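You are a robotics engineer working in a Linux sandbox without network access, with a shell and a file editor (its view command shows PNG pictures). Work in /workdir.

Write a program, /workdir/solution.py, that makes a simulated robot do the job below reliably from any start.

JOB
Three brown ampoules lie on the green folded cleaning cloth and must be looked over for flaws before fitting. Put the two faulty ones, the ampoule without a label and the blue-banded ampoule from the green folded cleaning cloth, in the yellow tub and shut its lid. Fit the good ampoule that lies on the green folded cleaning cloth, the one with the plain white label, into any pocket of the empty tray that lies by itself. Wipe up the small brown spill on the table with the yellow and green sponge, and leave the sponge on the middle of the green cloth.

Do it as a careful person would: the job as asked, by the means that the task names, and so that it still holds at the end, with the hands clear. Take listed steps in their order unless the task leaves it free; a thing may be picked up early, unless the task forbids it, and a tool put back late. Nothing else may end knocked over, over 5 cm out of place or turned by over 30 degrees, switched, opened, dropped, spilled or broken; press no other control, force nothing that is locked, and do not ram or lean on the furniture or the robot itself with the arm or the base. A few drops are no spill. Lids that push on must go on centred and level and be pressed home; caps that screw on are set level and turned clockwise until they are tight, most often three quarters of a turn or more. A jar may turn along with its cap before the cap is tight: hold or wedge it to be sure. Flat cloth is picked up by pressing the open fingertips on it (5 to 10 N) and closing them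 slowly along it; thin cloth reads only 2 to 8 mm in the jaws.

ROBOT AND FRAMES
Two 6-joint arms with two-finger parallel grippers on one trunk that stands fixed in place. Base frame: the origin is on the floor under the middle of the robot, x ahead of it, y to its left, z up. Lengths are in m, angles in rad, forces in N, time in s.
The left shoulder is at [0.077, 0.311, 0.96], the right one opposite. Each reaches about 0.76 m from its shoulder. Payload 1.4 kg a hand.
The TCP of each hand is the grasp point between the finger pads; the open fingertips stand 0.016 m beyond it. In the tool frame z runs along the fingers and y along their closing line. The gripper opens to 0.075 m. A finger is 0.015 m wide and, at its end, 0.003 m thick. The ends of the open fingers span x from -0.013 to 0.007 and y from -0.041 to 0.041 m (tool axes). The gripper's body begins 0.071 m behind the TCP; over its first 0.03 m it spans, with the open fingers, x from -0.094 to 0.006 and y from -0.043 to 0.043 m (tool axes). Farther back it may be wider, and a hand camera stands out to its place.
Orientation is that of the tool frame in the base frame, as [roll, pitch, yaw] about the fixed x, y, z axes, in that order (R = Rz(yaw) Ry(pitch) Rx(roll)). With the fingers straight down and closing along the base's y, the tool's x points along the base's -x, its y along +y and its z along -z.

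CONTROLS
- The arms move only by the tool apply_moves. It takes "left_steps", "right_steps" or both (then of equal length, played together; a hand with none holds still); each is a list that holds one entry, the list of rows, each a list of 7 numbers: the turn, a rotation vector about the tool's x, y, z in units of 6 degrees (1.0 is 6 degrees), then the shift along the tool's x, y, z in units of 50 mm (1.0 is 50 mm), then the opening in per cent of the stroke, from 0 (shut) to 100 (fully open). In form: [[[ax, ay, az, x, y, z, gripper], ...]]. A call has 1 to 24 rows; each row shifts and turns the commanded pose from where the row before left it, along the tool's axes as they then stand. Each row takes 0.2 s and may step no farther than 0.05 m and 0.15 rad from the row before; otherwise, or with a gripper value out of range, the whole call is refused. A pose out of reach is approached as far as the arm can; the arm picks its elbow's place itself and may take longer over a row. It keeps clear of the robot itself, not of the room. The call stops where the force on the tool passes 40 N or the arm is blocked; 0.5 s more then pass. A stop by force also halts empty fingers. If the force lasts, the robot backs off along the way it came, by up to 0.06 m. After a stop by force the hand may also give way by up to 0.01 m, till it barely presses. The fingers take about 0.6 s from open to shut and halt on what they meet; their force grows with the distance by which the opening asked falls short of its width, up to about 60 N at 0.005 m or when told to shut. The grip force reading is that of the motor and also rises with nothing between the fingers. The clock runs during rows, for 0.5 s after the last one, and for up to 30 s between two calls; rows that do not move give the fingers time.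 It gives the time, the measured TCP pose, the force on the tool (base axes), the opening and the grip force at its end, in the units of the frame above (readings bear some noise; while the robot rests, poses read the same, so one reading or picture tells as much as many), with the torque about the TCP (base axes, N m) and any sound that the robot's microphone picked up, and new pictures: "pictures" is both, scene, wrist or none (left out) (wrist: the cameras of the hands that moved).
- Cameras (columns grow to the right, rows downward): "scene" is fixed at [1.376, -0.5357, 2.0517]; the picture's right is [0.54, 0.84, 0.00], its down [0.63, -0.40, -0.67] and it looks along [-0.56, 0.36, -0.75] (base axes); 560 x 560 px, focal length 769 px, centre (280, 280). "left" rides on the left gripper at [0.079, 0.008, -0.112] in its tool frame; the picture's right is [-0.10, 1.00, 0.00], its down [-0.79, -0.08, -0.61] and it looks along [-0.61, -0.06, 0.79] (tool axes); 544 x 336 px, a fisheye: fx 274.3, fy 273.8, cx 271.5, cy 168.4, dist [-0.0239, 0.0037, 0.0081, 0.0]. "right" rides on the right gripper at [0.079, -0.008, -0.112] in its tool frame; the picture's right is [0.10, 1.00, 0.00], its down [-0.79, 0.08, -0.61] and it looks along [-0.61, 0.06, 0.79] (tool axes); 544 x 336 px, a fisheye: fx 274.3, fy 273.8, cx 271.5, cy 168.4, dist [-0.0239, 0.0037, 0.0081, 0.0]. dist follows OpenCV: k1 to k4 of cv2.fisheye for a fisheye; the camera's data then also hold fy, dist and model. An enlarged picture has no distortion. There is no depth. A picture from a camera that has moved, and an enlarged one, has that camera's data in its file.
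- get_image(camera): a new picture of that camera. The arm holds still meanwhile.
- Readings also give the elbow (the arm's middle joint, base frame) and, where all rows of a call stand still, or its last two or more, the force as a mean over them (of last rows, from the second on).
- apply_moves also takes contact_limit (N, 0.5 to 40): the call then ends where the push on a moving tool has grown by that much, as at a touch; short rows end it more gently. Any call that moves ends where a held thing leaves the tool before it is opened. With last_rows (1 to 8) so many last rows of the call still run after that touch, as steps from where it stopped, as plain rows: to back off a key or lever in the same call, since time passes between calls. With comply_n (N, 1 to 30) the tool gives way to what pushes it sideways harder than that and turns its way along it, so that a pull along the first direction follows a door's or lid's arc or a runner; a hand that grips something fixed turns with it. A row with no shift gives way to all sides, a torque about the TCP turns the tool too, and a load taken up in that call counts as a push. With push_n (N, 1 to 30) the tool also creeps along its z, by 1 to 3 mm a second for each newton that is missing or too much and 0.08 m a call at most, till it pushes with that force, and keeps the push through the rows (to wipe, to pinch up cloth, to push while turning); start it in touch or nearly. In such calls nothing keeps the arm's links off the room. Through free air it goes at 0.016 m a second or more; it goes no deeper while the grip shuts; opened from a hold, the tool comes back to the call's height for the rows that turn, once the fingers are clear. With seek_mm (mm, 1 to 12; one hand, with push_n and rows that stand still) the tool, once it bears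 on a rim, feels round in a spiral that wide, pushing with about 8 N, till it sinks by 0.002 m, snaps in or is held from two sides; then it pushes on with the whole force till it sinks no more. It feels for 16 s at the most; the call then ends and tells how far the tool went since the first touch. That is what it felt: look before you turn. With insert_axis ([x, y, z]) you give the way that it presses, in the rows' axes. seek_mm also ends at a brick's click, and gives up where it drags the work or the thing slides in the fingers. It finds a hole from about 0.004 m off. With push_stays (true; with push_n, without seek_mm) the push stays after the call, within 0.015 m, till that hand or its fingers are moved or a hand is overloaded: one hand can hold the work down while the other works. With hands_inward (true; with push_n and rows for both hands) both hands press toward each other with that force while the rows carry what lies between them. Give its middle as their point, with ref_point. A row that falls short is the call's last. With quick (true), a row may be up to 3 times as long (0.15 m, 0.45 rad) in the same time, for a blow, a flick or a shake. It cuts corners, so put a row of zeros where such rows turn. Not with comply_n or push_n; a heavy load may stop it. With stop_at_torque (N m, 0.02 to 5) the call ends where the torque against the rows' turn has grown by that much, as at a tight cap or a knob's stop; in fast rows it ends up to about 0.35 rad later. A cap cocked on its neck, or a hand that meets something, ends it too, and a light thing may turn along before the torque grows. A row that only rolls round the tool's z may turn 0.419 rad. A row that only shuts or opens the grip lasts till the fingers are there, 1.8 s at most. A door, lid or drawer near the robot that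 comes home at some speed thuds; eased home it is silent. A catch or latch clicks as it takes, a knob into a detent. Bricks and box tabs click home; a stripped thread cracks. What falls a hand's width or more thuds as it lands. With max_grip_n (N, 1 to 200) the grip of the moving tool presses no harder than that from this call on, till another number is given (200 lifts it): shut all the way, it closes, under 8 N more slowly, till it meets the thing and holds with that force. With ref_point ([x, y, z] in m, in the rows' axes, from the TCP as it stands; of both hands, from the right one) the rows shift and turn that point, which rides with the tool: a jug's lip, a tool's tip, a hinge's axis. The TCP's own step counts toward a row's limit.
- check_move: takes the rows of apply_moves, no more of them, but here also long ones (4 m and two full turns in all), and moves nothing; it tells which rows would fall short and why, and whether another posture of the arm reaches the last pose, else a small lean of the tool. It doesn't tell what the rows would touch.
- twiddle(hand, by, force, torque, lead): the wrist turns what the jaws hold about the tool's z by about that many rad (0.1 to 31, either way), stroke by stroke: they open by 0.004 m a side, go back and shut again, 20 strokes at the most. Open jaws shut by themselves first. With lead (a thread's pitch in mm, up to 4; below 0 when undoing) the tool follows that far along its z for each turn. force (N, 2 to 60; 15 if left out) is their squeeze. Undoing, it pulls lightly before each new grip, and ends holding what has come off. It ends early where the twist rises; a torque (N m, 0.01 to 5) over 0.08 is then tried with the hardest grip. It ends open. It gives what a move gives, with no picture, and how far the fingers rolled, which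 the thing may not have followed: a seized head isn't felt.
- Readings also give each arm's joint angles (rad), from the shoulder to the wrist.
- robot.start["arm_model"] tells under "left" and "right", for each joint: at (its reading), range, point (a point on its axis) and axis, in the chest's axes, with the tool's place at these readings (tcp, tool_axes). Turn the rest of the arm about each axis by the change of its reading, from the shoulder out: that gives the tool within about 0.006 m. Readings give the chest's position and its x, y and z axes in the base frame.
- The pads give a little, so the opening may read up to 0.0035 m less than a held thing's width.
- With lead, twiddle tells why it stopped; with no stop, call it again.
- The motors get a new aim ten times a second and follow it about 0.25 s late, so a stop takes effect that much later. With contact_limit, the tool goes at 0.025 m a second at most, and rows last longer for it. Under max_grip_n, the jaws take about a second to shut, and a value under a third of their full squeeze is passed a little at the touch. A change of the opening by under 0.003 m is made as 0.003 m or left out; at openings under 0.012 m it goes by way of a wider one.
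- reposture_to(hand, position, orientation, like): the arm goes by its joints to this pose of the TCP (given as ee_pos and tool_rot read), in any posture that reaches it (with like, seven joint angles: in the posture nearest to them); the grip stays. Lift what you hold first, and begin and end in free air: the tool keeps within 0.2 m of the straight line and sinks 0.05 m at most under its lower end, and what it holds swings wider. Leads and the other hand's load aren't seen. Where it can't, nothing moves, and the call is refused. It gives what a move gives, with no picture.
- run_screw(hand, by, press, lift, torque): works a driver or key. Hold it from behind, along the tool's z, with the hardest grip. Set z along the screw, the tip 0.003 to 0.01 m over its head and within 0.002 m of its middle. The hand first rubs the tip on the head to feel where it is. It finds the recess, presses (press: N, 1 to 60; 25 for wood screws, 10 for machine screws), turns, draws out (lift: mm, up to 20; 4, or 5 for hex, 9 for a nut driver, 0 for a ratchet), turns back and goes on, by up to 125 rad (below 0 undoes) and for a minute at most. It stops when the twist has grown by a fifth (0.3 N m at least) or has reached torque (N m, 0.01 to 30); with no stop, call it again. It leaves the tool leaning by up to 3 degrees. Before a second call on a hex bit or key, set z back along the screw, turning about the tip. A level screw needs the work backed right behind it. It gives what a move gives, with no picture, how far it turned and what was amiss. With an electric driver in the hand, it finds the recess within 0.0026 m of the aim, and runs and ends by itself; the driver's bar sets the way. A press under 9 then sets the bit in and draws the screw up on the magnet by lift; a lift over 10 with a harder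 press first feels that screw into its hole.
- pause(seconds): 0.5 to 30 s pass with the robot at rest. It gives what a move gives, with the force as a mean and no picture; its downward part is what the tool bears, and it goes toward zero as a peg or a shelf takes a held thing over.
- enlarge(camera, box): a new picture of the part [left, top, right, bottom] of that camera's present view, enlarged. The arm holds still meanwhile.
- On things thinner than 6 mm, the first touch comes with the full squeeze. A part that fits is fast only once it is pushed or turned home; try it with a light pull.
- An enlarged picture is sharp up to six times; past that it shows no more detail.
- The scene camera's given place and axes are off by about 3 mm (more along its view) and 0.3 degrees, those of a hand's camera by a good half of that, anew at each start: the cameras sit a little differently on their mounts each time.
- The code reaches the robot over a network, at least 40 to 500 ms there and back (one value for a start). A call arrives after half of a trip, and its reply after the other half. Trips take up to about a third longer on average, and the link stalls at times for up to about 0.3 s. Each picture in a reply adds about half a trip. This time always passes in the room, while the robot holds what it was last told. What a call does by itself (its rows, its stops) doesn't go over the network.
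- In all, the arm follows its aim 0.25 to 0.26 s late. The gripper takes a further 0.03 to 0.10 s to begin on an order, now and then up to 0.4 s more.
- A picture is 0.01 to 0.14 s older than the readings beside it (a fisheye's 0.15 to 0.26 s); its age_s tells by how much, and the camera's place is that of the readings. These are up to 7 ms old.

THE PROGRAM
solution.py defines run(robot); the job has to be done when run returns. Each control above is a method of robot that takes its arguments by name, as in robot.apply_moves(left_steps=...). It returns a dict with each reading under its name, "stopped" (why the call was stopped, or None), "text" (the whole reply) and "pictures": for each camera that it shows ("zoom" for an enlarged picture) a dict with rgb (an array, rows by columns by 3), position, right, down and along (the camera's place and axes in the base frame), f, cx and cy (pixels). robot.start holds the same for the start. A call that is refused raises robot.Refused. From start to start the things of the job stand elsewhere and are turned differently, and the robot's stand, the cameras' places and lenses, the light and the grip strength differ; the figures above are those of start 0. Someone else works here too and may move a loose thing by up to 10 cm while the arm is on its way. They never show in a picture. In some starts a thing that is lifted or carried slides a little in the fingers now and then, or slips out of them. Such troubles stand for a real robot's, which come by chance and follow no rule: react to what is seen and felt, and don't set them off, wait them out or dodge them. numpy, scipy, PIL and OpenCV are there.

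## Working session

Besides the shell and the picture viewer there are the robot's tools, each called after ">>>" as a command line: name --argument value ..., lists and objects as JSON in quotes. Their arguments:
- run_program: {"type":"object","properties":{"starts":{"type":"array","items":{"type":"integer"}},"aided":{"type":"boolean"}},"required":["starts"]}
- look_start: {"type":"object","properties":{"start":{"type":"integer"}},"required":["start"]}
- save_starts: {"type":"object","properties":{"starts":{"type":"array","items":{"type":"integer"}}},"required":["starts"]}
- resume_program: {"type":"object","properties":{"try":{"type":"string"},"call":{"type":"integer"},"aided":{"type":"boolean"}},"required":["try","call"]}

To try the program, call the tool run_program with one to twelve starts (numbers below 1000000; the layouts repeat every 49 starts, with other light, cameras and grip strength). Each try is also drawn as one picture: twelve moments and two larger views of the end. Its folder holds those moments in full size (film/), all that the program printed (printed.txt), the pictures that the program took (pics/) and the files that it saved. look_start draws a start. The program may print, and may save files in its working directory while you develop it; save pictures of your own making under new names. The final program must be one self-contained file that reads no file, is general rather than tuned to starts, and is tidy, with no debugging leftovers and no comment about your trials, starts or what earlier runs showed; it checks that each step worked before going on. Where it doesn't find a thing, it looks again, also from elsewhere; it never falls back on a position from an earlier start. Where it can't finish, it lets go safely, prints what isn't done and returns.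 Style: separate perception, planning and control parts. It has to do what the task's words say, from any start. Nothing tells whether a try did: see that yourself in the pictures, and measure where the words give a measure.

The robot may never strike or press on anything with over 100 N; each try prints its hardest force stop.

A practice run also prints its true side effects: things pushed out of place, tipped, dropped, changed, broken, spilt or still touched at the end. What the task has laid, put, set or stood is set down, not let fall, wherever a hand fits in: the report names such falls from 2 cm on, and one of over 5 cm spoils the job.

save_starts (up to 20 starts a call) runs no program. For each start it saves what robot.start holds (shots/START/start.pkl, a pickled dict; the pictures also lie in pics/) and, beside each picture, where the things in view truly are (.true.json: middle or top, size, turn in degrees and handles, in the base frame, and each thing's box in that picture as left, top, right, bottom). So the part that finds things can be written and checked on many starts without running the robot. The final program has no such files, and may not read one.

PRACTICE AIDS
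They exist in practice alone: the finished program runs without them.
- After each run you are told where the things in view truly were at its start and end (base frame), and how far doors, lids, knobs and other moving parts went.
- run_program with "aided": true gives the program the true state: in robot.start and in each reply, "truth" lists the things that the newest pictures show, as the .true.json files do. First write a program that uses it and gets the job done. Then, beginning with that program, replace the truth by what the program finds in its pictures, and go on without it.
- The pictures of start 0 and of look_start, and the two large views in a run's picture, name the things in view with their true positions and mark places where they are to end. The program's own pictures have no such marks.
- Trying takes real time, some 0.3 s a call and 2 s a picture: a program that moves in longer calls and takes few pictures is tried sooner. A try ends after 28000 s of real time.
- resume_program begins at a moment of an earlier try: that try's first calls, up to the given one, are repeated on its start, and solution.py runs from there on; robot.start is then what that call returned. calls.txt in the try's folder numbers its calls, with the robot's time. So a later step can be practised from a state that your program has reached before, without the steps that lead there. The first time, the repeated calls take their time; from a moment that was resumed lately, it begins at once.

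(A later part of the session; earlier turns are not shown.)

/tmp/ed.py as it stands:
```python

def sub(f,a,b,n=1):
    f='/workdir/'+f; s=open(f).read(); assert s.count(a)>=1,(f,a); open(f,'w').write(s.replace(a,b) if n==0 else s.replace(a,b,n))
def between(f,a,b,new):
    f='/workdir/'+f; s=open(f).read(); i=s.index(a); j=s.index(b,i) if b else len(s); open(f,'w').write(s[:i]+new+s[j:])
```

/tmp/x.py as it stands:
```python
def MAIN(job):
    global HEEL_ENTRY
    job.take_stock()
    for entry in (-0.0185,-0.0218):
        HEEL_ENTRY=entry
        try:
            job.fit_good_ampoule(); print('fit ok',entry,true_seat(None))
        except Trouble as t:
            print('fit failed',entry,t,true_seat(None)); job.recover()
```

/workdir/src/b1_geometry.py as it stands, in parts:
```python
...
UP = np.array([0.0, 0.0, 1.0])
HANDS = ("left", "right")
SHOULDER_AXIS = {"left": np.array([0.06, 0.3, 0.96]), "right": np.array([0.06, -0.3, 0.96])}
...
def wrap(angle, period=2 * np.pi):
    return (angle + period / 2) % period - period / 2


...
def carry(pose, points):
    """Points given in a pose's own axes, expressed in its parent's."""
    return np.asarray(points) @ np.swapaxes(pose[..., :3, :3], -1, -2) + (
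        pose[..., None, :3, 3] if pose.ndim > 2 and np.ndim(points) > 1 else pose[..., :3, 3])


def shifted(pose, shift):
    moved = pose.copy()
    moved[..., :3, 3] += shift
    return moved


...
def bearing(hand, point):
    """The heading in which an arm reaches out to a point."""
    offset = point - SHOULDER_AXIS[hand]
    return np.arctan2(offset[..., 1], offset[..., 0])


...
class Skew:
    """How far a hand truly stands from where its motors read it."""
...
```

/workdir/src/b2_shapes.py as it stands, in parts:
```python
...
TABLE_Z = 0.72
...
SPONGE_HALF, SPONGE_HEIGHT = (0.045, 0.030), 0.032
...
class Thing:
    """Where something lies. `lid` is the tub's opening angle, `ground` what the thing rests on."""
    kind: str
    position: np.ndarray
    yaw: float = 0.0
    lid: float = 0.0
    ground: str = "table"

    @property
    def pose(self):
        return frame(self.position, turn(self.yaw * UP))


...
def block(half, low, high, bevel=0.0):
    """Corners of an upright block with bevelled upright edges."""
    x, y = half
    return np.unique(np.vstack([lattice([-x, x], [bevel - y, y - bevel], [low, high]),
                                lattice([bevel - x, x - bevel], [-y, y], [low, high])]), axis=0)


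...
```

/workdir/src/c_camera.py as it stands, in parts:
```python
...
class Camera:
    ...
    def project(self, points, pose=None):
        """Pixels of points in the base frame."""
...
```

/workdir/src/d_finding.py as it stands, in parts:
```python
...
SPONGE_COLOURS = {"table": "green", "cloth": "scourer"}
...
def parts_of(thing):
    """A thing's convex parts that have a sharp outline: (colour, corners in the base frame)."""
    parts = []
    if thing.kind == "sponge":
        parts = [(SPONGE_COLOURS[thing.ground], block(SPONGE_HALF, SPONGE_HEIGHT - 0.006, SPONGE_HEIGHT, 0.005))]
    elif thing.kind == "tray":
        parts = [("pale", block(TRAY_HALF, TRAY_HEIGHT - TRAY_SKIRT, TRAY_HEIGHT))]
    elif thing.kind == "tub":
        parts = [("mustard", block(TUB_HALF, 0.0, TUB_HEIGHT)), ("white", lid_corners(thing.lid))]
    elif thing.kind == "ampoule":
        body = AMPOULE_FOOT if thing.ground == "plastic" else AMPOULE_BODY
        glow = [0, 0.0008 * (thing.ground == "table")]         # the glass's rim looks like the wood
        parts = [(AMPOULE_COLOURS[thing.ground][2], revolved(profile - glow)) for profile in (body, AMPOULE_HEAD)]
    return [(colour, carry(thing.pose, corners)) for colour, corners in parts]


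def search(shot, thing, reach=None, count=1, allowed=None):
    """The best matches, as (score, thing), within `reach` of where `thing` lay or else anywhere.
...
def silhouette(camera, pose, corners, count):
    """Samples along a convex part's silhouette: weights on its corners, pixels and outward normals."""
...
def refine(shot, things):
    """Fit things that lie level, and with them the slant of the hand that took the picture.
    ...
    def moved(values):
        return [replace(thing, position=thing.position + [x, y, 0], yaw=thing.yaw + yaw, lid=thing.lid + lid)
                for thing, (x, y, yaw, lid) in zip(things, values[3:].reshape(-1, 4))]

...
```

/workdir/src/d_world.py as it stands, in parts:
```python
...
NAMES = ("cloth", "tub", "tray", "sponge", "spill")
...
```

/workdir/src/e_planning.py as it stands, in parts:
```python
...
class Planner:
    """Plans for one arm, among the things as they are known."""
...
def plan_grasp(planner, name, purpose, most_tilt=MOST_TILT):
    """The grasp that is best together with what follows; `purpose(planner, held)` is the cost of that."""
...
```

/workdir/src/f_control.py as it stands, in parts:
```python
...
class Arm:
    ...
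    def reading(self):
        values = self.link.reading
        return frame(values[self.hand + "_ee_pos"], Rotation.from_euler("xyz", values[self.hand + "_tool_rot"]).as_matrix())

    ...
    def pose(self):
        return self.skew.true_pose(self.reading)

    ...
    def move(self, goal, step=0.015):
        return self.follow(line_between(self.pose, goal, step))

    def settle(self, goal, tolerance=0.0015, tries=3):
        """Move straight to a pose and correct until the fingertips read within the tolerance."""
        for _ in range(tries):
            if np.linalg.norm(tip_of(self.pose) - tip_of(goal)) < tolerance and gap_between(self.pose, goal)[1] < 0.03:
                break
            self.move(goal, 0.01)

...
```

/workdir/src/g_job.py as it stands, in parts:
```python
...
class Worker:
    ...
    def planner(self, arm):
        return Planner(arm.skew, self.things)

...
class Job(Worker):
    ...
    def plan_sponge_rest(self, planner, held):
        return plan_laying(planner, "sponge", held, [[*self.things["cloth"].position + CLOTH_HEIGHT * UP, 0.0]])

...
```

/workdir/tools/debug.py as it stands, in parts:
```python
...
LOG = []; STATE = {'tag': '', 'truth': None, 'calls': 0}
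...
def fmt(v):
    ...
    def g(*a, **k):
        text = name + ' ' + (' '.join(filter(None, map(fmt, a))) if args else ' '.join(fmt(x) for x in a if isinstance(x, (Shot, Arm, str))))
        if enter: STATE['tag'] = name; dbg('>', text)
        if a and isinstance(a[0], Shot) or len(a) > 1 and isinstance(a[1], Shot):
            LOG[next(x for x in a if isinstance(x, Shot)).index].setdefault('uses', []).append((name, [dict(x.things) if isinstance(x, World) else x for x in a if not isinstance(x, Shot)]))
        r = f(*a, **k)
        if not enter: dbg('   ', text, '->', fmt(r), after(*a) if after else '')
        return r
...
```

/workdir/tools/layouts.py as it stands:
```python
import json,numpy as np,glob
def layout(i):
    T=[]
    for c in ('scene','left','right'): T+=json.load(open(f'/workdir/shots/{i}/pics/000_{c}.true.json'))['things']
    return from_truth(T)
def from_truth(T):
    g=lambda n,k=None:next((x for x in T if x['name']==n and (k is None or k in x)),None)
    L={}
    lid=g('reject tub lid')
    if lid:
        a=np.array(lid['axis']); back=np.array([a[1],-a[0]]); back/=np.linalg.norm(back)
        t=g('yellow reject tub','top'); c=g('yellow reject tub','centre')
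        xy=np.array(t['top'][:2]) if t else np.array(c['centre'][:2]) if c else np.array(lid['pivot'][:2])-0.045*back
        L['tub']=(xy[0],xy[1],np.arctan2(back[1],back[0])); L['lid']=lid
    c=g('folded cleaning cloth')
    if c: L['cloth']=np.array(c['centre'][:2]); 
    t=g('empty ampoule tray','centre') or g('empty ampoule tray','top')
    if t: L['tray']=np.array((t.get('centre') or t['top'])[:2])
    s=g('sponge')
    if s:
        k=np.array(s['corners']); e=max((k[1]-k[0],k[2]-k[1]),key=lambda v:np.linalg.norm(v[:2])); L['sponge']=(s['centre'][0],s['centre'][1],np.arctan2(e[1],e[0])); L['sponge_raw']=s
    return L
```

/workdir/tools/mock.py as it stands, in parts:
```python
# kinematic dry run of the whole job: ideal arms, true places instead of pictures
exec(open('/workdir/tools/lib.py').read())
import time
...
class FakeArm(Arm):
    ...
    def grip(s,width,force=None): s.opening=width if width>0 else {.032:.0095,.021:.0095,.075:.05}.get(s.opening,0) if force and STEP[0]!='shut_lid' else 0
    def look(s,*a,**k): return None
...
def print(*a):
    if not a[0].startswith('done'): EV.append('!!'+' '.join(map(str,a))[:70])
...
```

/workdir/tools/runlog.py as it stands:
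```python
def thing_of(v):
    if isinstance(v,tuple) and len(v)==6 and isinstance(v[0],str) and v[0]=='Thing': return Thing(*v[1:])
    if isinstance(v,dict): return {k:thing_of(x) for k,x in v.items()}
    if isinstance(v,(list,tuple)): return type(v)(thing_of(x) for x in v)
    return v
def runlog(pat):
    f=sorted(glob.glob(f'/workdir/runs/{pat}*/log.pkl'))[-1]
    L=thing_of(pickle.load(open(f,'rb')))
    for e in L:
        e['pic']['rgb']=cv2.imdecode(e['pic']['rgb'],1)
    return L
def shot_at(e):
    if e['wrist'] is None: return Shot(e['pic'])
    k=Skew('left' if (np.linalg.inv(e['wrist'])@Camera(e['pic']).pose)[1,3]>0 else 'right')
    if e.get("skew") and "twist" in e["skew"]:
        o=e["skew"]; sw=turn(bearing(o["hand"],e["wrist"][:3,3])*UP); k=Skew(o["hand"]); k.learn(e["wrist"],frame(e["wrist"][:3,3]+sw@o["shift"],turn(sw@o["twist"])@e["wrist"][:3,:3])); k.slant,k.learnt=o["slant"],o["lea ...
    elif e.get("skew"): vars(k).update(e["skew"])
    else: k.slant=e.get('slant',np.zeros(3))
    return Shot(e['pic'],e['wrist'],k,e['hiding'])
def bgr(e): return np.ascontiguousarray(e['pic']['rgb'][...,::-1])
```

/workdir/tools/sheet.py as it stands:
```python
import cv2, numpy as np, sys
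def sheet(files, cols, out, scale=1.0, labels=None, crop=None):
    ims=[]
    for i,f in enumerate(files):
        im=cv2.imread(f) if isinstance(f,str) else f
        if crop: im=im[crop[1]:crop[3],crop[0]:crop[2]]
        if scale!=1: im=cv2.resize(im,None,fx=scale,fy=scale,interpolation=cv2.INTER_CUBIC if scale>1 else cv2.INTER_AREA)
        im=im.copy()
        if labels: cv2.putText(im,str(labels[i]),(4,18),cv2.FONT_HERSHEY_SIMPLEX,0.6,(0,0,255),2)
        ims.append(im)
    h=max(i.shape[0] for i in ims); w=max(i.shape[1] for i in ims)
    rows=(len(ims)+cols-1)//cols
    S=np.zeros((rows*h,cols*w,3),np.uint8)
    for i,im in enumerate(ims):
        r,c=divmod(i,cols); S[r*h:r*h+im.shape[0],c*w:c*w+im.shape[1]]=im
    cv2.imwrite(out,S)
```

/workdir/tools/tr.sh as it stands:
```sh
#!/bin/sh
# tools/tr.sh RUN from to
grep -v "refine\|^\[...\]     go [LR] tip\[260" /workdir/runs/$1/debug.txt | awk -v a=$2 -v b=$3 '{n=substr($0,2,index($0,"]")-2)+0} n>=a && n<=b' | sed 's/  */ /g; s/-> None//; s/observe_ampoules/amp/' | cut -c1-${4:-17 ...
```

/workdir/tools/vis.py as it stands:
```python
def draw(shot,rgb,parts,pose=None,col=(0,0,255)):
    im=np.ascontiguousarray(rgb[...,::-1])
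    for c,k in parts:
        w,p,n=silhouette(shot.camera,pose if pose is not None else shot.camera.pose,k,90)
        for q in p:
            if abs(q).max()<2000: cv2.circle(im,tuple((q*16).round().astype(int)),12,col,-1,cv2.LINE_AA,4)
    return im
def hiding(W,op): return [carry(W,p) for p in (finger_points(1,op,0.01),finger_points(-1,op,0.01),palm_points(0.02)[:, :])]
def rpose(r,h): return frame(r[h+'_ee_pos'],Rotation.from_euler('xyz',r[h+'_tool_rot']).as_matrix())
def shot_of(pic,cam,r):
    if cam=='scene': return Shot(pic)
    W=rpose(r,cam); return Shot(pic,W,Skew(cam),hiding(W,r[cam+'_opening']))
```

```bash
cd /workdir; grep -l "drag_sponge" runs/*/debug.txt; tools/tr.sh 029_start544777 160 215 200 | grep -A14 "> drag_sponge" | head -30; grep -n "drag_sponge" runs/029_start544777/debug.txt; cat > /tmp/far.py <<'E'
exec(open('/workdir/tools/lib.py').read())
for i in range(49):
    th=layout(i); th=th if isinstance(th,dict) else th[0]
    s=th['sponge']; things={k:v for k,v in th.items() if k in NAMES}
    things['tub']=replace(things['tub'],lid=0.0)
    r=np.linalg.norm((s.position-SHOULDER_AXIS['right'])[:2])
    if r<0.5: continue
    c=[min(plan_grasp(Planner(Skew(h),things),'sponge',any_purpose,t).cost for h in HANDS) for t in (30,42,54)]
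    print(i,s.position[:2].round(3),'r %.3f'%r,'rel yaw %.0f'%np.degrees(wrap(s.yaw-bearing('right',s.position),np.pi)),np.round(c,1))
E
python3 /tmp/far.py
```

```text
runs/022_start93/debug.txt
runs/029_start544777/debug.txt
[160] > drag_sponge 
[161] grip R 0.02  0.0202 tip[613, -287, 845] t25
[162] go R tip[680, -299, 792] t35  [2.2, -0.5, 2.3]
[169] lower R tip[680, -299, 764] t35 0.03 -> True tip[682, -299, 750] t35 F[-9.4, 0.3, 3.2]
[171] > inspect R sponge
[172] go R tip[530, -299, 866] t13  [-0.1, 1.7, 0.8]
[174] sight #39 -> {sponge[634, -308, 720] y-89} 
[174] > inspect R spill
[175] go R tip[397, -215, 815] t7  [-1.2, 0.1, 1.0]
[177] sight #40 -> {spill[438, -211, 720] y0, tray[444, -33, 720] y-1} 
[177] > pick R sponge
[178] grip R 0.075  0.075 tip[395, -215, 817] t8
[179] go R tip[625, -291, 783] t37  [1.1, 1.3, 2.2]
[181] sight #41 -> {} 
[182] go R tip[577, -308, 805] t19  [-1.8, -0.4, -2.9]
208:[160] > drag_sponge Traceback (most recent call last):
  File "/tmp/far.py", line 5, in <module>
    things['tub']=replace(things['tub'],lid=0.0)
                  ~~~~~~~^^^^^^^^^^^^^^^^^^^^^^^
    raise TypeError("replace() should be called on dataclass instances")
TypeError: replace() should be called on dataclass instances
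```

```bash
cd /workdir; cat src/b1_geometry.py | sed -n 1,165p
```

```text
# =============================================================================
# Geometry and kinematics
# =============================================================================

UP = np.array([0.0, 0.0, 1.0])
HANDS = ("left", "right")
SHOULDER_AXIS = {"left": np.array([0.06, 0.3, 0.96]), "right": np.array([0.06, -0.3, 0.96])}
SHOULDER_OFFSET, UPPER_ARM, FOREARM, FOREARM_CRANK, WRIST_LINK = 0.02, 0.264, 0.2522, 0.2402, 0.0741
WRIST_IN_TOOL = np.array([-0.044, 0.0, -0.1662])
TIP_IN_TOOL = np.array([0.0, 0.0, 0.016])
STROKE = 0.075
JOINT_LOW = np.array([-2.0, -1.45, 0.36, -1.47, -1.45, -1.99])
JOINT_HIGH = np.array([2.0, 1.98, 2.72, 1.47, 1.45, 1.99])


def unit(v):
    v = np.asarray(v, float)
    return v / np.maximum(np.linalg.norm(v, axis=-1, keepdims=True), 1e-12)


def wrap(angle, period=2 * np.pi):
    return (angle + period / 2) % period - period / 2


def heading(yaw):
    yaw = np.asarray(yaw, float)
    return np.stack([np.cos(yaw), np.sin(yaw), np.zeros_like(yaw)], axis=-1)


def turn(rotvec):
    shape = np.shape(rotvec)
    return Rotation.from_rotvec(np.reshape(rotvec, (-1, 3))).as_matrix().reshape(*shape, 3)


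def turn_of(matrix):
    return Rotation.from_matrix(matrix).as_rotvec()


def frame(position, rotation=np.eye(3)):
    """Homogeneous pose, or a stack of them."""
    position, rotation = np.asarray(position, float), np.asarray(rotation, float)
    pose = np.zeros(np.broadcast_shapes(position.shape[:-1], rotation.shape[:-2]) + (4, 4))
    pose[..., :3, :3], pose[..., :3, 3], pose[..., 3, 3] = rotation, position, 1.0
    return pose


def carry(pose, points):
    """Points given in a pose's own axes, expressed in its parent's."""
    return np.asarray(points) @ np.swapaxes(pose[..., :3, :3], -1, -2) + (
        pose[..., None, :3, 3] if pose.ndim > 2 and np.ndim(points) > 1 else pose[..., :3, 3])


def shifted(pose, shift):
    moved = pose.copy()
    moved[..., :3, 3] += shift
    return moved


def tool_rotation(yaw, tilt, lean=0.0):
    """Fingers down, then tilted toward the heading `yaw` and leant to its left."""
    angles = np.stack(np.broadcast_arrays(yaw, np.negative(tilt), lean), axis=-1).astype(float)
    return Rotation.from_euler("ZYX", angles).as_matrix() @ np.diag([-1.0, 1.0, -1.0])


def tool_pose(point, rotation, in_tool=TIP_IN_TOOL):
    """The tool pose that brings a point of the tool (by default the fingertips) to `point`."""
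    return frame(np.asarray(point) - rotation @ in_tool, rotation)


def tip_of(pose):
    return pose[..., :3, 3] + pose[..., :3, :3] @ TIP_IN_TOOL


def slanted(pose, slant):
    """A pose tilted about the base's x and y and raised, by the three parts of `slant`."""
    return frame(pose[..., :3, 3] + slant[2] * UP, turn([slant[0], slant[1], 0.0]) @ pose[..., :3, :3])


def gap_between(a, b):
    """Distance and angle between two poses."""
    return np.linalg.norm(a[:3, 3] - b[:3, 3]), np.linalg.norm(turn_of(a[:3, :3].T @ b[:3, :3]))


def line_between(a, b, step, angle_step=0.11):
    """Poses from a (left out) to b with the fingertips on a straight line."""
    start, end, twist = tip_of(a), tip_of(b), turn_of(a[:3, :3].T @ b[:3, :3])
    count = int(np.ceil(max(np.linalg.norm(end - start) / step, np.linalg.norm(twist) / angle_step, 1)))
    share = np.arange(1, count + 1)[:, None] / count
    return tool_pose(start + share * (end - start), a[:3, :3] @ turn(share * twist))


def bearing(hand, point):
    """The heading in which an arm reaches out to a point."""
    offset = point - SHOULDER_AXIS[hand]
    return np.arctan2(offset[..., 1], offset[..., 0])


def solve_arm(hand, pose):
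    """Joint angles (base, shoulder, elbow bend, wrist pitch, wrist yaw, roll) for tool poses."""
    x, z = pose[..., :3, 0], pose[..., :3, 2]
    wrist = pose[..., :3, 3] + pose[..., :3, :3] @ WRIST_IN_TOOL - SHOULDER_AXIS[hand]
    base = np.arctan2(wrist[..., 1], wrist[..., 0])
    out, side = heading(base), heading(base + np.pi / 2)
    sideways = np.sum(z * side, axis=-1)
    link = unit(z - sideways[..., None] * side)
    knuckle = wrist - WRIST_LINK * link
    reach, height = np.sum(knuckle * out, axis=-1) - SHOULDER_OFFSET, knuckle[..., 2]
    cosine = (reach ** 2 + height ** 2 - UPPER_ARM ** 2 - FOREARM ** 2) / (2 * UPPER_ARM * FOREARM)
    bend = np.arccos(np.clip(cosine, -1, 1))
    shoulder = np.arctan2(reach, height) - np.arctan2(FOREARM * np.sin(bend), UPPER_ARM + FOREARM * np.cos(bend))
    pitch = np.arctan2(-link[..., 2], np.sum(link * out, axis=-1)) - (shoulder + bend + FOREARM_CRANK - np.pi / 2)
    across = np.cross(side, link)
    roll = np.arctan2(np.sum(x * np.cross(z, across), axis=-1), np.sum(x * across, axis=-1))
    return np.stack([base, shoulder, bend, wrap(pitch), np.arcsin(np.clip(sideways, -1, 1)), roll], axis=-1)


def arm_links(hand, joints):
    """Elbow, knuckle (wrist pitch joint), wrist yaw axis and tool pose for joint angles."""
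    base, shoulder, bend, pitch, yaw, roll = np.moveaxis(np.asarray(joints)[..., None], -2, 0)
    out, side = heading(base[..., 0]), heading(base[..., 0] + np.pi / 2)
    elbow = SHOULDER_AXIS[hand] + (SHOULDER_OFFSET + UPPER_ARM * np.sin(shoulder)) * out
    elbow = elbow + UPPER_ARM * np.cos(shoulder) * UP
    knuckle = elbow + FOREARM * (np.sin(shoulder + bend) * out + np.cos(shoulder + bend) * UP)
    slope = shoulder + bend + FOREARM_CRANK - np.pi / 2 + pitch
    link = np.cos(slope) * out - np.sin(slope) * UP
    z, across = np.cos(yaw) * link + np.sin(yaw) * side, np.cross(side, link)
    x = np.cos(roll) * across + np.sin(roll) * np.cross(z, across)
    rotation = np.stack([x, np.cross(z, x), z], axis=-1)
    return elbow, knuckle, across, frame(knuckle + WRIST_LINK * link - rotation @ WRIST_IN_TOOL, rotation)


def joint_margin(joints):
    """How far (rad) the joints stay inside their working ranges; negative when out of reach."""
    return np.minimum(joints - JOINT_LOW, JOINT_HIGH - joints).min(axis=-1)


class Skew:
    """How far a hand truly stands from where its motors read it."""

    def __init__(self, hand):
        self.hand, self.learnt = hand, False
        self.offsets = np.zeros(6)          # of the joints
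        self.slant = np.zeros(3)            # what the last picture showed beyond them

    def usual_pose(self, reading):
        return arm_links(self.hand, solve_arm(self.hand, reading) + self.offsets)[3]

    def true_pose(self, reading):
        return slanted(self.usual_pose(reading), self.slant)

    def joints(self, true_pose):
        """What the joints read when the hand truly stands at a pose."""
        return solve_arm(self.hand, slanted(true_pose, -self.slant)) - self.offsets

    def reading(self, true_pose):
        return arm_links(self.hand, self.joints(true_pose))[3]

    def learn(self, reading, true_pose):
        self.offsets = solve_arm(self.hand, true_pose) - solve_arm(self.hand, reading)
        self.slant, self.learnt = np.zeros(3), True
```

```bash
cd /workdir; cat tools/layouts.py | head -40; grep -A12 "> drag_sponge" runs/022_start93/debug.txt | cut -c1-170 | head -40
```

```text
import json,numpy as np,glob
def layout(i):
    T=[]
    for c in ('scene','left','right'): T+=json.load(open(f'/workdir/shots/{i}/pics/000_{c}.true.json'))['things']
    return from_truth(T)
def from_truth(T):
    g=lambda n,k=None:next((x for x in T if x['name']==n and (k is None or k in x)),None)
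    L={}
    lid=g('reject tub lid')
    if lid:
        a=np.array(lid['axis']); back=np.array([a[1],-a[0]]); back/=np.linalg.norm(back)
        t=g('yellow reject tub','top'); c=g('yellow reject tub','centre')
        xy=np.array(t['top'][:2]) if t else np.array(c['centre'][:2]) if c else np.array(lid['pivot'][:2])-0.045*back
        L['tub']=(xy[0],xy[1],np.arctan2(back[1],back[0])); L['lid']=lid
    c=g('folded cleaning cloth')
    if c: L['cloth']=np.array(c['centre'][:2]); 
    t=g('empty ampoule tray','centre') or g('empty ampoule tray','top')
    if t: L['tray']=np.array((t.get('centre') or t['top'])[:2])
    s=g('sponge')
    if s:
        k=np.array(s['corners']); e=max((k[1]-k[0],k[2]-k[1]),key=lambda v:np.linalg.norm(v[:2])); L['sponge']=(s['centre'][0],s['centre'][1],np.arctan2(e[1],e[0])); L['sponge_raw']=s
    return L
[143] > drag_sponge 
[144]     grip R 0.02 -> None 0.0196
[145]     go R tip[688, -294, 792] t45 -> None [-0.8, 1.2, -2.0]
[150]     lower R tip[688, -294, 764] t45 0.03 -> True tip[692, -295, 756] t46 F[-6.9, -0.3, 3.0]
[152] > inspect R sponge
[153]     go R tip[538, -296, 866] t13 -> None [-0.4, 0.5, 1.5]
[155]       refine #32 ['sponge'] (0.981) [-32.5, 13.5, -0.3]
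[155]     sight #32 -> {sponge[605, -298, 720] y-75} 
[155] > inspect R spill
[156]     go R tip[402, -225, 815] t7 -> None [0.3, -0.4, -1.7]
[158]       refine #33 ['tray'] (1) [-25.8, -15.3, 3.2]
[158]     sight #33 -> {spill[442, -196, 720] y0, tray[455, -27, 720] y-3} 
[158] > pick R sponge
```

```bash
cd /workdir; cat > /tmp/far.py <<'E'
exec(open('/workdir/tools/lib.py').read())
for i in range(49):
    L=layout(i)
    if 'sponge' not in L or 'tub' not in L: print(i,'?'); continue
    s=Thing('sponge',np.array([*L['sponge'][:2],TABLE_Z]),L['sponge'][2]); things={'sponge':s,'tub':Thing('tub',np.array([*L['tub'][:2],TABLE_Z]),L['tub'][2])}
    r=np.linalg.norm((s.position-SHOULDER_AXIS['right'])[:2])
    if r<0.5: continue
    c=[min(plan_grasp(Planner(Skew(h),things),'sponge',any_purpose,t).cost for h in HANDS) for t in (30,42,54)]
    print(i,s.position[:2].round(3),'r %.3f'%r,'rel yaw %.0f'%np.degrees(wrap(s.yaw-bearing('right',s.position),np.pi)),np.round(c,1))
E
python3 /tmp/far.py
```

```text
0 [ 0.578 -0.192] r 0.529 rel yaw -72 [2.2 2.2 2.2]
4 [ 0.584 -0.127] r 0.552 rel yaw 52 [0.3 0.3 0.3]
5 [ 0.625 -0.231] r 0.569 rel yaw -15 [0.2 0.2 0.2]
7 [ 0.625 -0.235] r 0.569 rel yaw 63 [0.8 0.8 0.8]
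9 [ 0.592 -0.223] r 0.538 rel yaw -19 [0. 0. 0.]
11 [ 0.578 -0.147] r 0.540 rel yaw 86 [1.1 1.1 1.1]
12 [ 0.581 -0.228] r 0.526 rel yaw 71 [0.2 0.2 0.2]
16 [ 0.56  -0.212] r 0.508 rel yaw -59 [0. 0. 0.]
18 [ 0.619 -0.251] r 0.561 rel yaw 82 [1.9 1.9 1.9]
19 [ 0.567 -0.266] r 0.508 rel yaw 35 [0. 0. 0.]
20 [ 0.592 -0.279] r 0.532 rel yaw -23 [0. 0. 0.]
21 [ 0.604 -0.175] r 0.558 rel yaw 15 [1.1 0.9 0.9]
24 [ 0.618 -0.322] r 0.558 rel yaw 55 [0.4 0.4 0.4]
25 [ 0.628 -0.237] r 0.571 rel yaw -73 [1.8 1.5 1.5]
26 [ 0.597 -0.219] r 0.543 rel yaw -11 [0. 0. 0.]
28 [ 0.568 -0.194] r 0.519 rel yaw -84 [0.4 0.4 0.4]
31 [ 0.57  -0.252] r 0.512 rel yaw -88 [0.3 0.3 0.3]
37 [ 0.617 -0.208] r 0.565 rel yaw -49 [0.4 0.4 0.4]
41 [ 0.616 -0.293] r 0.556 rel yaw -73 [1.2 1.2 1.2]
42 [ 0.601 -0.282] r 0.541 rel yaw 23 [0.3 0.3 0.3]
43 [ 0.568 -0.4  ] r 0.518 rel yaw -37 [0. 0. 0.]
44 [ 0.688 -0.294] r 0.628 rel yaw -78 [inf inf inf]
```

```bash
cd /workdir; cat build.sh; cat > tools/mkresume.py <<'E'
"""mkresume.py RUN CALL BODYFILE -> /tmp/x.py with the job's state at that call"""
exec(open('/workdir/tools/lib.py').read())
import base64
run_, call, body = sys.argv[1], int(sys.argv[2]), open(sys.argv[3]).read()
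log=runlog(run_); skews={}; things={}
for e in log:
    if e['call']>call: break
    if e.get('skew'): skews[e['skew']['hand']]=e['skew']
    for n,a in e.get('uses',[]):
        if n in('sight','observe_ampoules'): things=dict(a[0])
    for _,(fit,sh,sl) in e.get('fits',[])[-1:]:
        for t,q in zip(fit,sh):
            if t.kind=='sponge' and q[0]>0.4 and e['wrist'] is not None: things['sponge']=t
        if e.get('skew'): skews[e['skew']['hand']]={**e['skew'],'slant':sl}
state=dict(skews=skews,things={k:(t.kind,t.position,t.yaw,t.lid,t.ground) for k,t in things.items()})
print({k:(v[1].round(3),round(np.degrees(v[2]))) for k,v in state['things'].items()})
open('/tmp/x.py','w').write(f'''
import base64
SAVED = pickle.loads(base64.b64decode({base64.b64encode(pickle.dumps(state))!r}))
def T(name='sponge'):
    t = [t for t in STATE['truth'] or [] if t['name'] == name]
    return t and {{k: t[0][k] for k in ('centre', 'top_z', 'corners') if k in t[0]}}
def run(robot):
    start = dict(robot.pause(seconds=0.5)); start['pictures'] = {{h: robot.get_image(camera=h)['pictures'][h] for h in HANDS}}
    class R:
        def __getattr__(self, k): return start if k == 'start' else getattr(robot, k)
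    job = Job(R())
    job.things.update({{k: Thing(*v) for k, v in SAVED['things'].items()}})
    for h, a in job.arms.items(): vars(a.skew).update(SAVED['skews'][h]); a.aim_known = False
    try: MAIN(job)
    finally:
        def plain(v):
            if isinstance(v, Thing): return ('Thing', v.kind, v.position, v.yaw, v.lid, v.ground)
            if isinstance(v, dict): return {{k: plain(x) for k, x in v.items()}}
            if isinstance(v, (list, tuple)): return type(v)(plain(x) for x in v)
            return v
        pickle.dump(plain(LOG), open('log.pkl', 'wb'))
'''+body)
E
cat > /tmp/body.py <<'E'
def MAIN(job):
    L = job.arms['left']
    print('pose', fmt(L.pose), np.degrees(Rotation.from_matrix(L.pose[:3,:3]).as_euler('xyz')).round(1))
    for k in range(16):
        L.look(); 
        print(k, fmt(L.pose), L.link.reading['left_wrist_force'], T())
        if k == 0:
            plan = plan_grasp(job.planner(L), 'sponge', lambda planner, held: job.plan_sponge_rest(planner, held).cost); g = plan.poses[-1]
            print('grasp', fmt(g), np.degrees(Rotation.from_matrix(g[:3,:3]).as_euler('xyz')).round(1))
            L.settle(shifted(g, 0.036 * UP), 0.002)
        elif k < 9: L.move(shifted(g, (0.036 - 0.006 * k) * UP))
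        elif k == 9: L.move(shifted(L.pose, 0.006 * UP))
        elif k == 10: L.grip(0.0, 9); print(L.opening)
        else: break
E
python3 tools/mkresume.py 029_start594400 238 /tmp/body.py && ./build.sh dev /tmp/x.py
```

```text
#!/bin/sh
cd /workdir
if [ "$1" = final ]; then cat src/*.py > solution.py; else cat src/*.py tools/debug.py $2 > solution.py; fi
python3 -c "import ast;ast.parse(open('solution.py').read())" && wc -l solution.py
{'cloth': (array([0.391, 0.186, 0.72 ]), 0), 'tub': (array([ 0.471, -0.192,  0.72 ]), -180), 'tray': (array([ 0.343, -0.013,  0.72 ]), 0), 'plain': (array([ 0.344, -0.031,  0.726]), 0), 'sponge': (array([0.397, 0.191, 0.74 ]), 60)}
2058 solution.py
```

>>> resume_program --try "029_start594400" --call 238 --aided true

```text
start 594400: the program ran to its end; ended at 391 s after 39 calls; force stops 0; side effects: sponge tipped; sponge is still touched; picture: runs/030_start594400/film.png
truly, at the start (base frame, m): unlabelled ampoule middle [0.396, 0.22, 0.745], turned -90.0 degrees; yellow reject tub top [0.463, -0.189, 0.723], turned 90.0 degrees; blue-banded ampoule middle [0.396, 0.17, 0.745], turned -90.0 degrees; reject tub lid middle [0.393, -0.189, 0.856], turned to 120.2 degrees (shut 0.0, open 125.0); ampoule middle [0.396, 0.115, 0.745], turned -90.0 degrees; empty ampoule tray top [0.34, -0.03, 0.721], turned -90.0 degrees; sponge middle [0.422, -0.356, 0.736]; folded cleaning cloth middle [0.39, 0.17, 0.73], turned -90.0 degrees; yellow reject tub middle [0.464, -0.189, 0.767], turned 90.0 degrees; empty ampoule tray middle [0.34, -0.03, 0.723], turned -90.0 degrees; long carton flap middle [0.546, 0.628, 0.874], turned to 128.0 degrees (shut 0.0, open 170.0); short carton flap middle [0.414,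 0.791, 0.824], turned to 3.9 degrees (shut 0.0, open 170.0); ampoule middle [0.508, 0.715, 0.782], turned -106.0 degrees; ampoule middle [0.509, 0.728, 0.775], turned 124.0 degrees; ampoule middle [0.617, 0.366, 0.73], turned 4.0 degrees
truly, at the end (base frame, m): reject tub lid middle [0.467, -0.189, 0.817], turned to -0.0 degrees (shut 0.0, open 125.0); ampoule middle [0.339, -0.034, 0.726], turned -89.0 degrees; empty ampoule tray top [0.34, -0.028, 0.721], turned -91.0 degrees; sponge middle [0.395, 0.184, 0.773]; folded cleaning cloth middle [0.38, 0.172, 0.73], turned -88.0 degrees; empty ampoule tray middle [0.34, -0.028, 0.723], turned -91.0 degrees; ampoule middle [0.636, 0.287, 0.73], turned -86.0 degrees; ampoule middle [0.617, 0.366, 0.73], turned 4.0 degrees; empty ampoule tray middle [0.685, 0.14, 0.744], turned -93.0 degrees; empty ampoule tray middle [0.685, 0.14, 0.737], turned -93.0 degrees; empty ampoule tray middle [0.685, 0.14, 0.73], turned -93.0 degrees; empty ampoule tray middle [0.685, 0.14, 0.723], turned -92.0 degrees; ampoule middle [0.659, 0.316, 0.73], turned -84.0 degrees; ampoule middle [0.69, 0.277, 0.73], turned 86.0 degrees; shallow ampoule box middle [0.675, 0.35, 0.742], turned -90.0 degrees; carton end flap middle [0.689, 0.013, 0.721], turned to 90.0 degrees (shut 0.0, open 92.0)
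truly, parts that move: reject tub lid turns from 0 (shut) to 125 (open) degrees: 120.2 at the start, -0 to 120.2 on the way, -0 at the end; long carton flap turns from 0 (shut) to 170 (open) degrees: 128 at the start, 128 to 128 on the way, 128 at the end; short carton flap turns from 0 (shut) to 170 (open) degrees: 3.9 at the start, 3.9 to 3.9 on the way, 3.9 at the end; carton side panel turns from 86 (shut) to 0 (open) degrees: 1.2 at the start, 1.2 to 86 on the way, 1.2 at the end; carton end flap turns from 0 (shut) to 92 (open) degrees: 90 at the start, 0 to 90 on the way, 90 at the end; carton front panel turns from 86 (shut) to 0 (open) degrees: 1.2 at the start, 1.2 to 86 on the way, 1.2 at the end; carton end flap turns from 0 (shut) to 92 (open) degrees: 0 at the start, 0 to 0 on the way, 0 at the end; carton side panel turns from 86 (shut) to 0 (open) degrees: 1.2 at the start, 1.2 to 1.2 on the way, 1.2 at the end
pose tip[397, 195, 798] t19 [ 178.6   18.7 -119.3]
0 tip[397, 195, 798] t19 [-0.6, 1.2, 0.9] {'centre': [0.4, 0.18, 0.756], 'top_z': 0.772, 'corners': [[0.447, 0.205, 0.757], [0.395, 0.234, 0.769], [0.352, 0.155, 0.743], [0.404, 0.126, 0.769]]}
grasp tip[397, 191, 747] t18 [-180.   18. -120.]
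1 tip[397, 193, 782] t18 [2.8, -1.7, -2.0] {'centre': [0.4, 0.18, 0.756], 'top_z': 0.772, 'corners': [[0.448, 0.205, 0.757], [0.395, 0.234, 0.769], [0.352, 0.155, 0.743], [0.404, 0.126, 0.769]]}
2 tip[395, 191, 773] t18 [-0.3, 0.9, 2.4] {'centre': [0.4, 0.18, 0.756], 'top_z': 0.772, 'corners': [[0.447, 0.205, 0.757], [0.395, 0.234, 0.769], [0.352, 0.155, 0.743], [0.404, 0.126, 0.769]]}
3 tip[396, 192, 767] t18 [-2.6, 1.0, 1.4] {'centre': [0.4, 0.18, 0.757], 'top_z': 0.772, 'corners': [[0.447, 0.205, 0.769], [0.395, 0.234, 0.744], [0.352, 0.155, 0.744], [0.405, 0.126, 0.769]]}
4 tip[396, 191, 762] t18 [-1.0, 0.2, 2.2] {'centre': [0.4, 0.18, 0.757], 'top_z': 0.774, 'corners': [[0.448, 0.204, 0.769], [0.395, 0.234, 0.746], [0.352, 0.155, 0.746], [0.406, 0.126, 0.768]]}
5 tip[400, 191, 757] t18 [0.2, -0.6, 2.8] {'centre': [0.402, 0.178, 0.76], 'top_z': 0.782, 'corners': [[0.452, 0.203, 0.768], [0.396, 0.233, 0.753], [0.353, 0.154, 0.754], [0.41, 0.124, 0.767]]}
6 tip[402, 189, 753] t18 [-1.1, 0.7, 2.8] {'centre': [0.405, 0.177, 0.764], 'top_z': 0.79, 'corners': [[0.455, 0.201, 0.767], [0.398, 0.232, 0.763], [0.356, 0.152, 0.764], [0.414, 0.122, 0.765]]}
7 tip[401, 190, 747] t18 [-0.7, -0.5, 2.7] {'centre': [0.41, 0.176, 0.775], 'top_z': 0.81, 'corners': [[0.455, 0.201, 0.754], [0.412, 0.227, 0.796], [0.366, 0.151, 0.796], [0.408, 0.125, 0.754]]}
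8 tip[394, 191, 737] t18 [-1.3, 0.1, 1.9] {'centre': [0.413, 0.174, 0.773], 'top_z': 0.805, 'corners': [[0.452, 0.204, 0.754], [0.425, 0.221, 0.792], [0.375, 0.143, 0.791], [0.401, 0.126, 0.755]]}
9 tip[395, 192, 737] t18 [1.1, -1.9, 6.8] {'centre': [0.413, 0.173, 0.773], 'top_z': 0.805, 'corners': [[0.452, 0.204, 0.754], [0.425, 0.221, 0.792], [0.375, 0.143, 0.791], [0.401, 0.126, 0.755]]}
10 tip[393, 193, 740] t18 [0.6, 0.1, -2.7] {'centre': [0.41, 0.175, 0.773], 'top_z': 0.806, 'corners': [[0.45, 0.204, 0.755], [0.423, 0.223, 0.792], [0.37, 0.146, 0.79], [0.397, 0.127, 0.756]]}
0.0278
11 tip[396, 192, 743] t18 [1.2, -0.4, 0.3] {'centre': [0.395, 0.184, 0.773], 'top_z': 0.806, 'corners': [[0.433, 0.215, 0.754], [0.406, 0.232, 0.793], [0.358, 0.153, 0.791], [0.384, 0.136, 0.755]]}
```

```bash
cd /workdir; cat > /tmp/ov.py <<'E'
exec(open('/workdir/tools/lib.py').read())
log=runlog('030_start594400'); ims=[]
t=Thing('sponge',np.array([.397,.191,.74]),np.radians(60),ground='cloth')
for i in (0,1,2,3,4,5):
    e=log[i]; s=shot_at(e)
    im=cv2.resize(bgr(e)[:250,120:420],None,fx=1.8,fy=1.8,interpolation=cv2.INTER_CUBIC)
    w,p,n=silhouette(s.camera,s.camera.pose,carry(t.pose,block(SPONGE_HALF,0.026,0.032,0.005)),60)
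    for q in p: cv2.circle(im,tuple((1.8*(q-[120,0]+0.5)).round().astype(int)),1,(0,0,255),-1)
    for side in (1,-1):
        q=s.camera.project(carry(s.camera.pose@np.linalg.inv(s.mount),[0,side*0.0375,0.016])); cv2.circle(im,tuple((1.8*(q-[120,0]+0.5)).round().astype(int)),3,(255,0,0),-1)
    ims.append(im)
cv2.imwrite('/tmp/v.png',np.vstack([np.hstack(ims[i:i+3]) for i in (0,3)]))
E
python3 /tmp/ov.py
```

```text
(no output)
```

View /tmp/v.png

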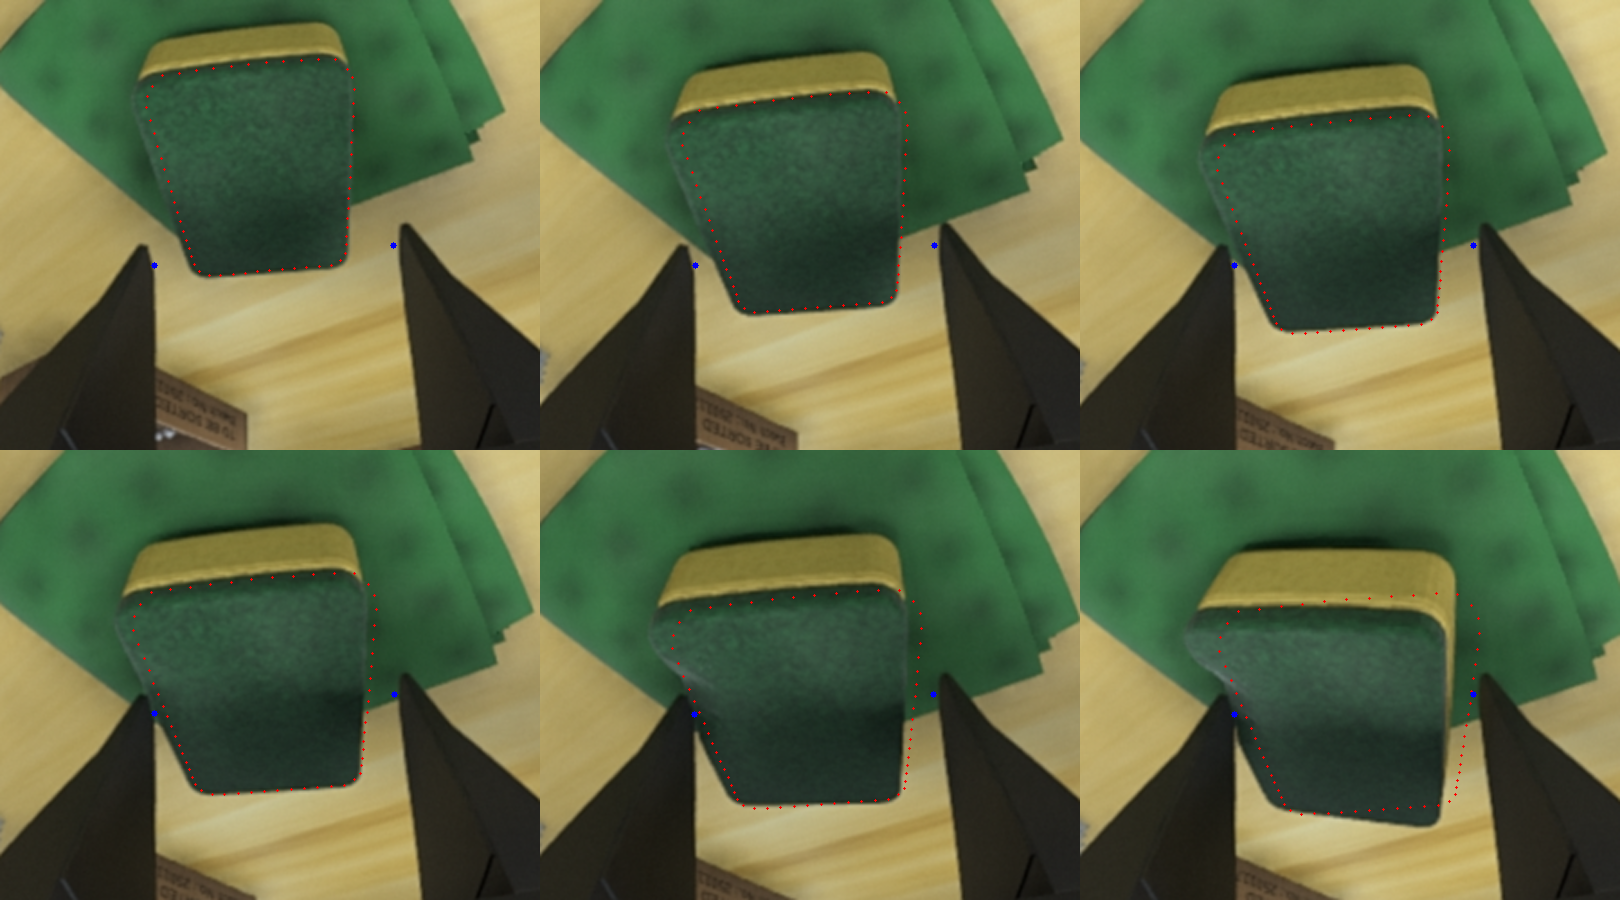

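```bash
cd /workdir; cat > /tmp/clb.py <<'E'
exec(open('/workdir/tools/lib.py').read())
import re
for d in sorted(glob.glob('runs/02[89]*')):
    n=int(d.split('start')[1]); L=layout(n%49); out=[]
    txt=open(d+'/debug.txt').read()
    for l in txt.split('\n'):
        c=re.search(r'cloth\[(.*?), (.*?),',l); t=re.search(r'tray\[(.*?), (.*?),',l)
        if c and t and 'sight' in l:
            v=np.array([int(c[1])-int(t[1]),int(c[2])-int(t[2])])-1000*(L['cloth']-L['tray'])
            out.append(f"{re.search(r'#(\d+)',l)[1]}:{v[0]:.0f},{v[1]:.0f}")
    print(d[5:].replace('start',''),' '.join(out)[:170])
E
python3 /tmp/clb.py
```

```text
028_157 9:-4,1 13:-3,3 20:-3,1 24:-17,-16 37:-7,-3
028_181 9:0,-1 13:-2,-2 20:-1,-5 24:-9,-21 33:-2,2
028_188 7:-1,-4 12:0,-1 22:-3,-2 29:1,0 33:-15,-19 42:-4,-1 48:-2,3
028_202 9:-4,0 21:0,-3 28:1,-3 32:-12,-21 41:-6,-10 47:-2,-1
028_205 9:-4,-1 17:-3,-3 25:-2,0 29:-11,-20 38:-8,-7 44:-2,-4 47:-6,-3
028_218 9:-4,0 13:-4,2 20:-2,-2 24:-14,-21 33:-7,0
029_147656 9:-4,1 13:-4,3 26:-2,-2 28:-1,-5 30:-15,-21 45:-4,-9 51:2,-2
029_197275 11:0,0 15:0,-1 22:-1,3 26:-16,-21 41:-4,-1 47:3,7
029_246924 9:-5,2 13:-3,-1 20:-1,-5 24:-14,-20 49:-1,-10 55:5,-4
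029_296571 9:-2,-1 13:-3,-4 20:0,-3 24:-13,-21 61:-1,-14 68:3,-6
029_346211 11:1,0 15:-2,-2 22:2,1 26:-7,-18 35:-3,-5 41:2,0
029_395853 9:-2,-1 13:-1,3 20:1,-1 24:-15,-22 47:-6,-5 53:-3,-3
029_445491 9:-2,-1 13:-5,0 20:-2,-4 24:-15,-22 33:-7,-7 39:1,-3
029_495143 9:0,-2 13:-2,0 20:-1,-3 24:-11,-18 35:-5,-2 41:-1,4
029_544777 6:2,0 11:4,-3 15:4,0 22:2,-4 24:3,-5 26:-7,-21 37:0,-2 43:0,-2 56:0,-2 69:3,1 83:3,-1 84:7,-3 86:0,-6 94:7,-4 96:1,-6 97:4,2 99:1,-6 107:6,0 109:3,-6 110:7,2 112:-1,-5 12
029_594400 9:-2,1 13:-1,2 20:2,0 24:-12,-21 37:-3,-1 44:1,0 45:-2,0 46:-2,-1
029_644034 11:-4,-1 15:-5,-1 22:-3,-3 26:-14,-18 35:-5,-4 41:0,3
029_98042 9:1,0 19:-1,-1 26:3,0 30:-11,-20 45:-3,-1 51:-2,5
```

```bash
cd /workdir; cp -r src /tmp/src_029; cat > /tmp/e1.py <<'E'
exec(open('/tmp/ed.py').read())
sub('src/b2_shapes.py','''    """Where something lies. `lid` is the tub's opening angle, `ground` what the thing rests on."""''',
'''    """Where something lies, and on what `ground`. `lid` is the tub's opening angle, `swell` the sponge's oversize."""''')
sub('src/b2_shapes.py','''    ground: str = "table"
''','''    ground: str = "table"
    swell: float = 0.0
''')
sub('src/d_finding.py','''        parts = [(SPONGE_COLOURS[thing.ground], block(SPONGE_HALF, SPONGE_HEIGHT - 0.006, SPONGE_HEIGHT, 0.005))]''',
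'''        half = np.multiply(SPONGE_HALF, 1 + thing.swell)
        parts = [(SPONGE_COLOURS[thing.ground], block(half, SPONGE_HEIGHT - 0.006, SPONGE_HEIGHT, 0.005))]''')
sub('src/d_finding.py','''        return [replace(thing, position=thing.position + [x, y, 0], yaw=thing.yaw + yaw, lid=thing.lid + lid)
                for thing, (x, y, yaw, lid) in zip(things, values[3:].reshape(-1, 4))]''',
'''        return [replace(thing, position=thing.position + [x, y, 0], yaw=thing.yaw + yaw, lid=thing.lid + shape,
                        swell=shape * (0.5 if thing.ground == "cloth" else 0.1))
                for thing, (x, y, yaw, shape) in zip(things, values[3:].reshape(-1, 4))]''')
E
python3 /tmp/e1.py; cat > /tmp/sw.py <<'E'
exec(open('/workdir/tools/lib.py').read())
for d in sorted(glob.glob('runs/029*'))+sorted(glob.glob('runs/028*')):
    log=runlog(d[5:]); out=[]
    for i,e in enumerate(log):
        if e['wrist'] is None: continue
        for things,(fit,sh,sl) in e.get('fits',[]):
            for k,(t,q) in enumerate(zip(fit,sh)):
                if t.kind=='sponge' and q[0]>0.4:
                    s=shot_at(e); dist=np.linalg.norm(s.camera.pose[:3,3]-t.position-0.03*UP)
                    if dist>0.3: continue
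                    f2,sh2,sl2=refine(s,things); dd=1000*(f2[k].position-t.position)@t.pose[:3,:2]
                    out.append(f"#{i}{t.ground[0]} s{f2[k].swell*100:.0f} q{q[0]:.2f}>{sh2[k][0]:.2f} {dd[0]:.1f},{dd[1]:.1f}")
    print(d[5:].replace('start',''),' | '.join(out)[:230])
E
python3 /tmp/sw.py
```

```text
029_147656 #46t s0 q0.88>0.87 0.2,-0.1 | #48t s0 q0.82>0.82 0.0,0.0 | #51c s5 q0.60>0.95 1.9,-1.1
029_197275 #42t s0 q0.97>0.97 0.4,0.2 | #43t s0 q0.98>0.98 0.6,0.4 | #44t s0 q0.97>0.97 0.6,0.0 | #47c s5 q0.55>0.88 1.9,-1.1
029_246924 #50t s0 q0.75>0.99 0.2,-0.2 | #52t s1 q1.00>1.00 0.8,-0.0 | #55c s7 q0.54>0.94 -4.0,-1.6
029_296571 #62t s1 q0.70>0.81 0.5,0.1 | #64t s1 q1.00>1.00 0.8,0.0 | #68c s6 q0.53>0.95 -3.5,-1.3
029_346211 #36t s0 q0.98>0.98 0.2,-0.0 | #38t s0 q1.00>1.00 0.7,0.1 | #41c s7 q0.52>0.86 2.9,-1.4
029_395853 #48t s1 q1.00>1.00 0.2,0.3 | #50t s0 q0.98>0.97 -0.5,0.0 | #53c s6 q0.48>0.90 -1.7,1.3
029_445491 #34t s0 q0.72>0.89 -0.3,0.3 | #35t s1 q1.00>1.00 1.1,-0.4 | #36t s0 q1.00>1.00 0.6,-0.0 | #39c s6 q0.55>0.93 -3.2,-1.4
029_495143 #36t s1 q0.66>0.67 0.4,-0.3 | #38t s0 q1.00>1.00 0.4,-0.0 | #41c s6 q0.43>0.92 -0.7,-1.6
029_544777 #38t s0 q0.95>0.95 0.4,0.8
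029_594400 #38t s1 q0.96>0.97 1.0,0.8 | #39t s1 q0.97>0.97 0.9,0.6 | #40t s1 q1.00>1.00 0.8,0.0 | #44c s8 q0.55>0.80 -5.8,-1.8 | #45c s9 q0.54>0.94 -5.3,-2.4 | #46c s8 q0.53>0.83 -5.9,-1.9 | #47c s2 q0.68>0.68 1.6,-0.2
029_644034 #36t s1 q0.67>0.74 0.0,-1.7 | #38t s1 q1.00>1.00 1.0,0.0 | #41c s7 q0.50>0.97 3.0,-1.5
029_98042 #46t s1 q0.71>0.85 -0.1,-0.7 | #48t s1 q1.00>1.00 0.9,0.0 | #51c s5 q0.44>0.89 1.6,-1.2
028_157 #38t s1 q1.00>1.00 0.4,-0.7 | #40t s0 q0.98>0.98 0.2,0.0 | #43c s3 q0.65>0.87 0.7,-1.3
028_181 #34t s0 q0.67>0.68 0.3,-0.0 | #36t s0 q0.99>0.99 0.6,0.0 | #39c s5 q0.58>0.86 2.4,-1.3
028_188 #43t s0 q0.81>0.90 0.0,0.3 | #45t s0 q0.85>0.85 0.3,0.1 | #48c s4 q0.60>0.94 2.3,-1.7
028_202 #42t s1 q0.99>0.99 0.6,-1.1 | #44t s0 q0.77>0.78 0.4,0.0 | #47c s4 q0.72>0.93 2.6,-2.4
028_205 #39t s1 q0.86>0.96 -0.0,0.4 | #41t s1 q0.85>0.99 0.3,-0.2 | #44c s4 q0.59>0.84 -1.8,-1.2 | #45c s7 q0.55>0.74 3.4,1.8 | #47c s6 q0.56>0.60 3.1,-1.8
028_218 #34t s1 q0.66>0.98 0.8,-0.8 | #36t s1 q1.00>1.00 0.8,-0.0 | #39c s6 q0.55>0.76 4.6,-1.5
```

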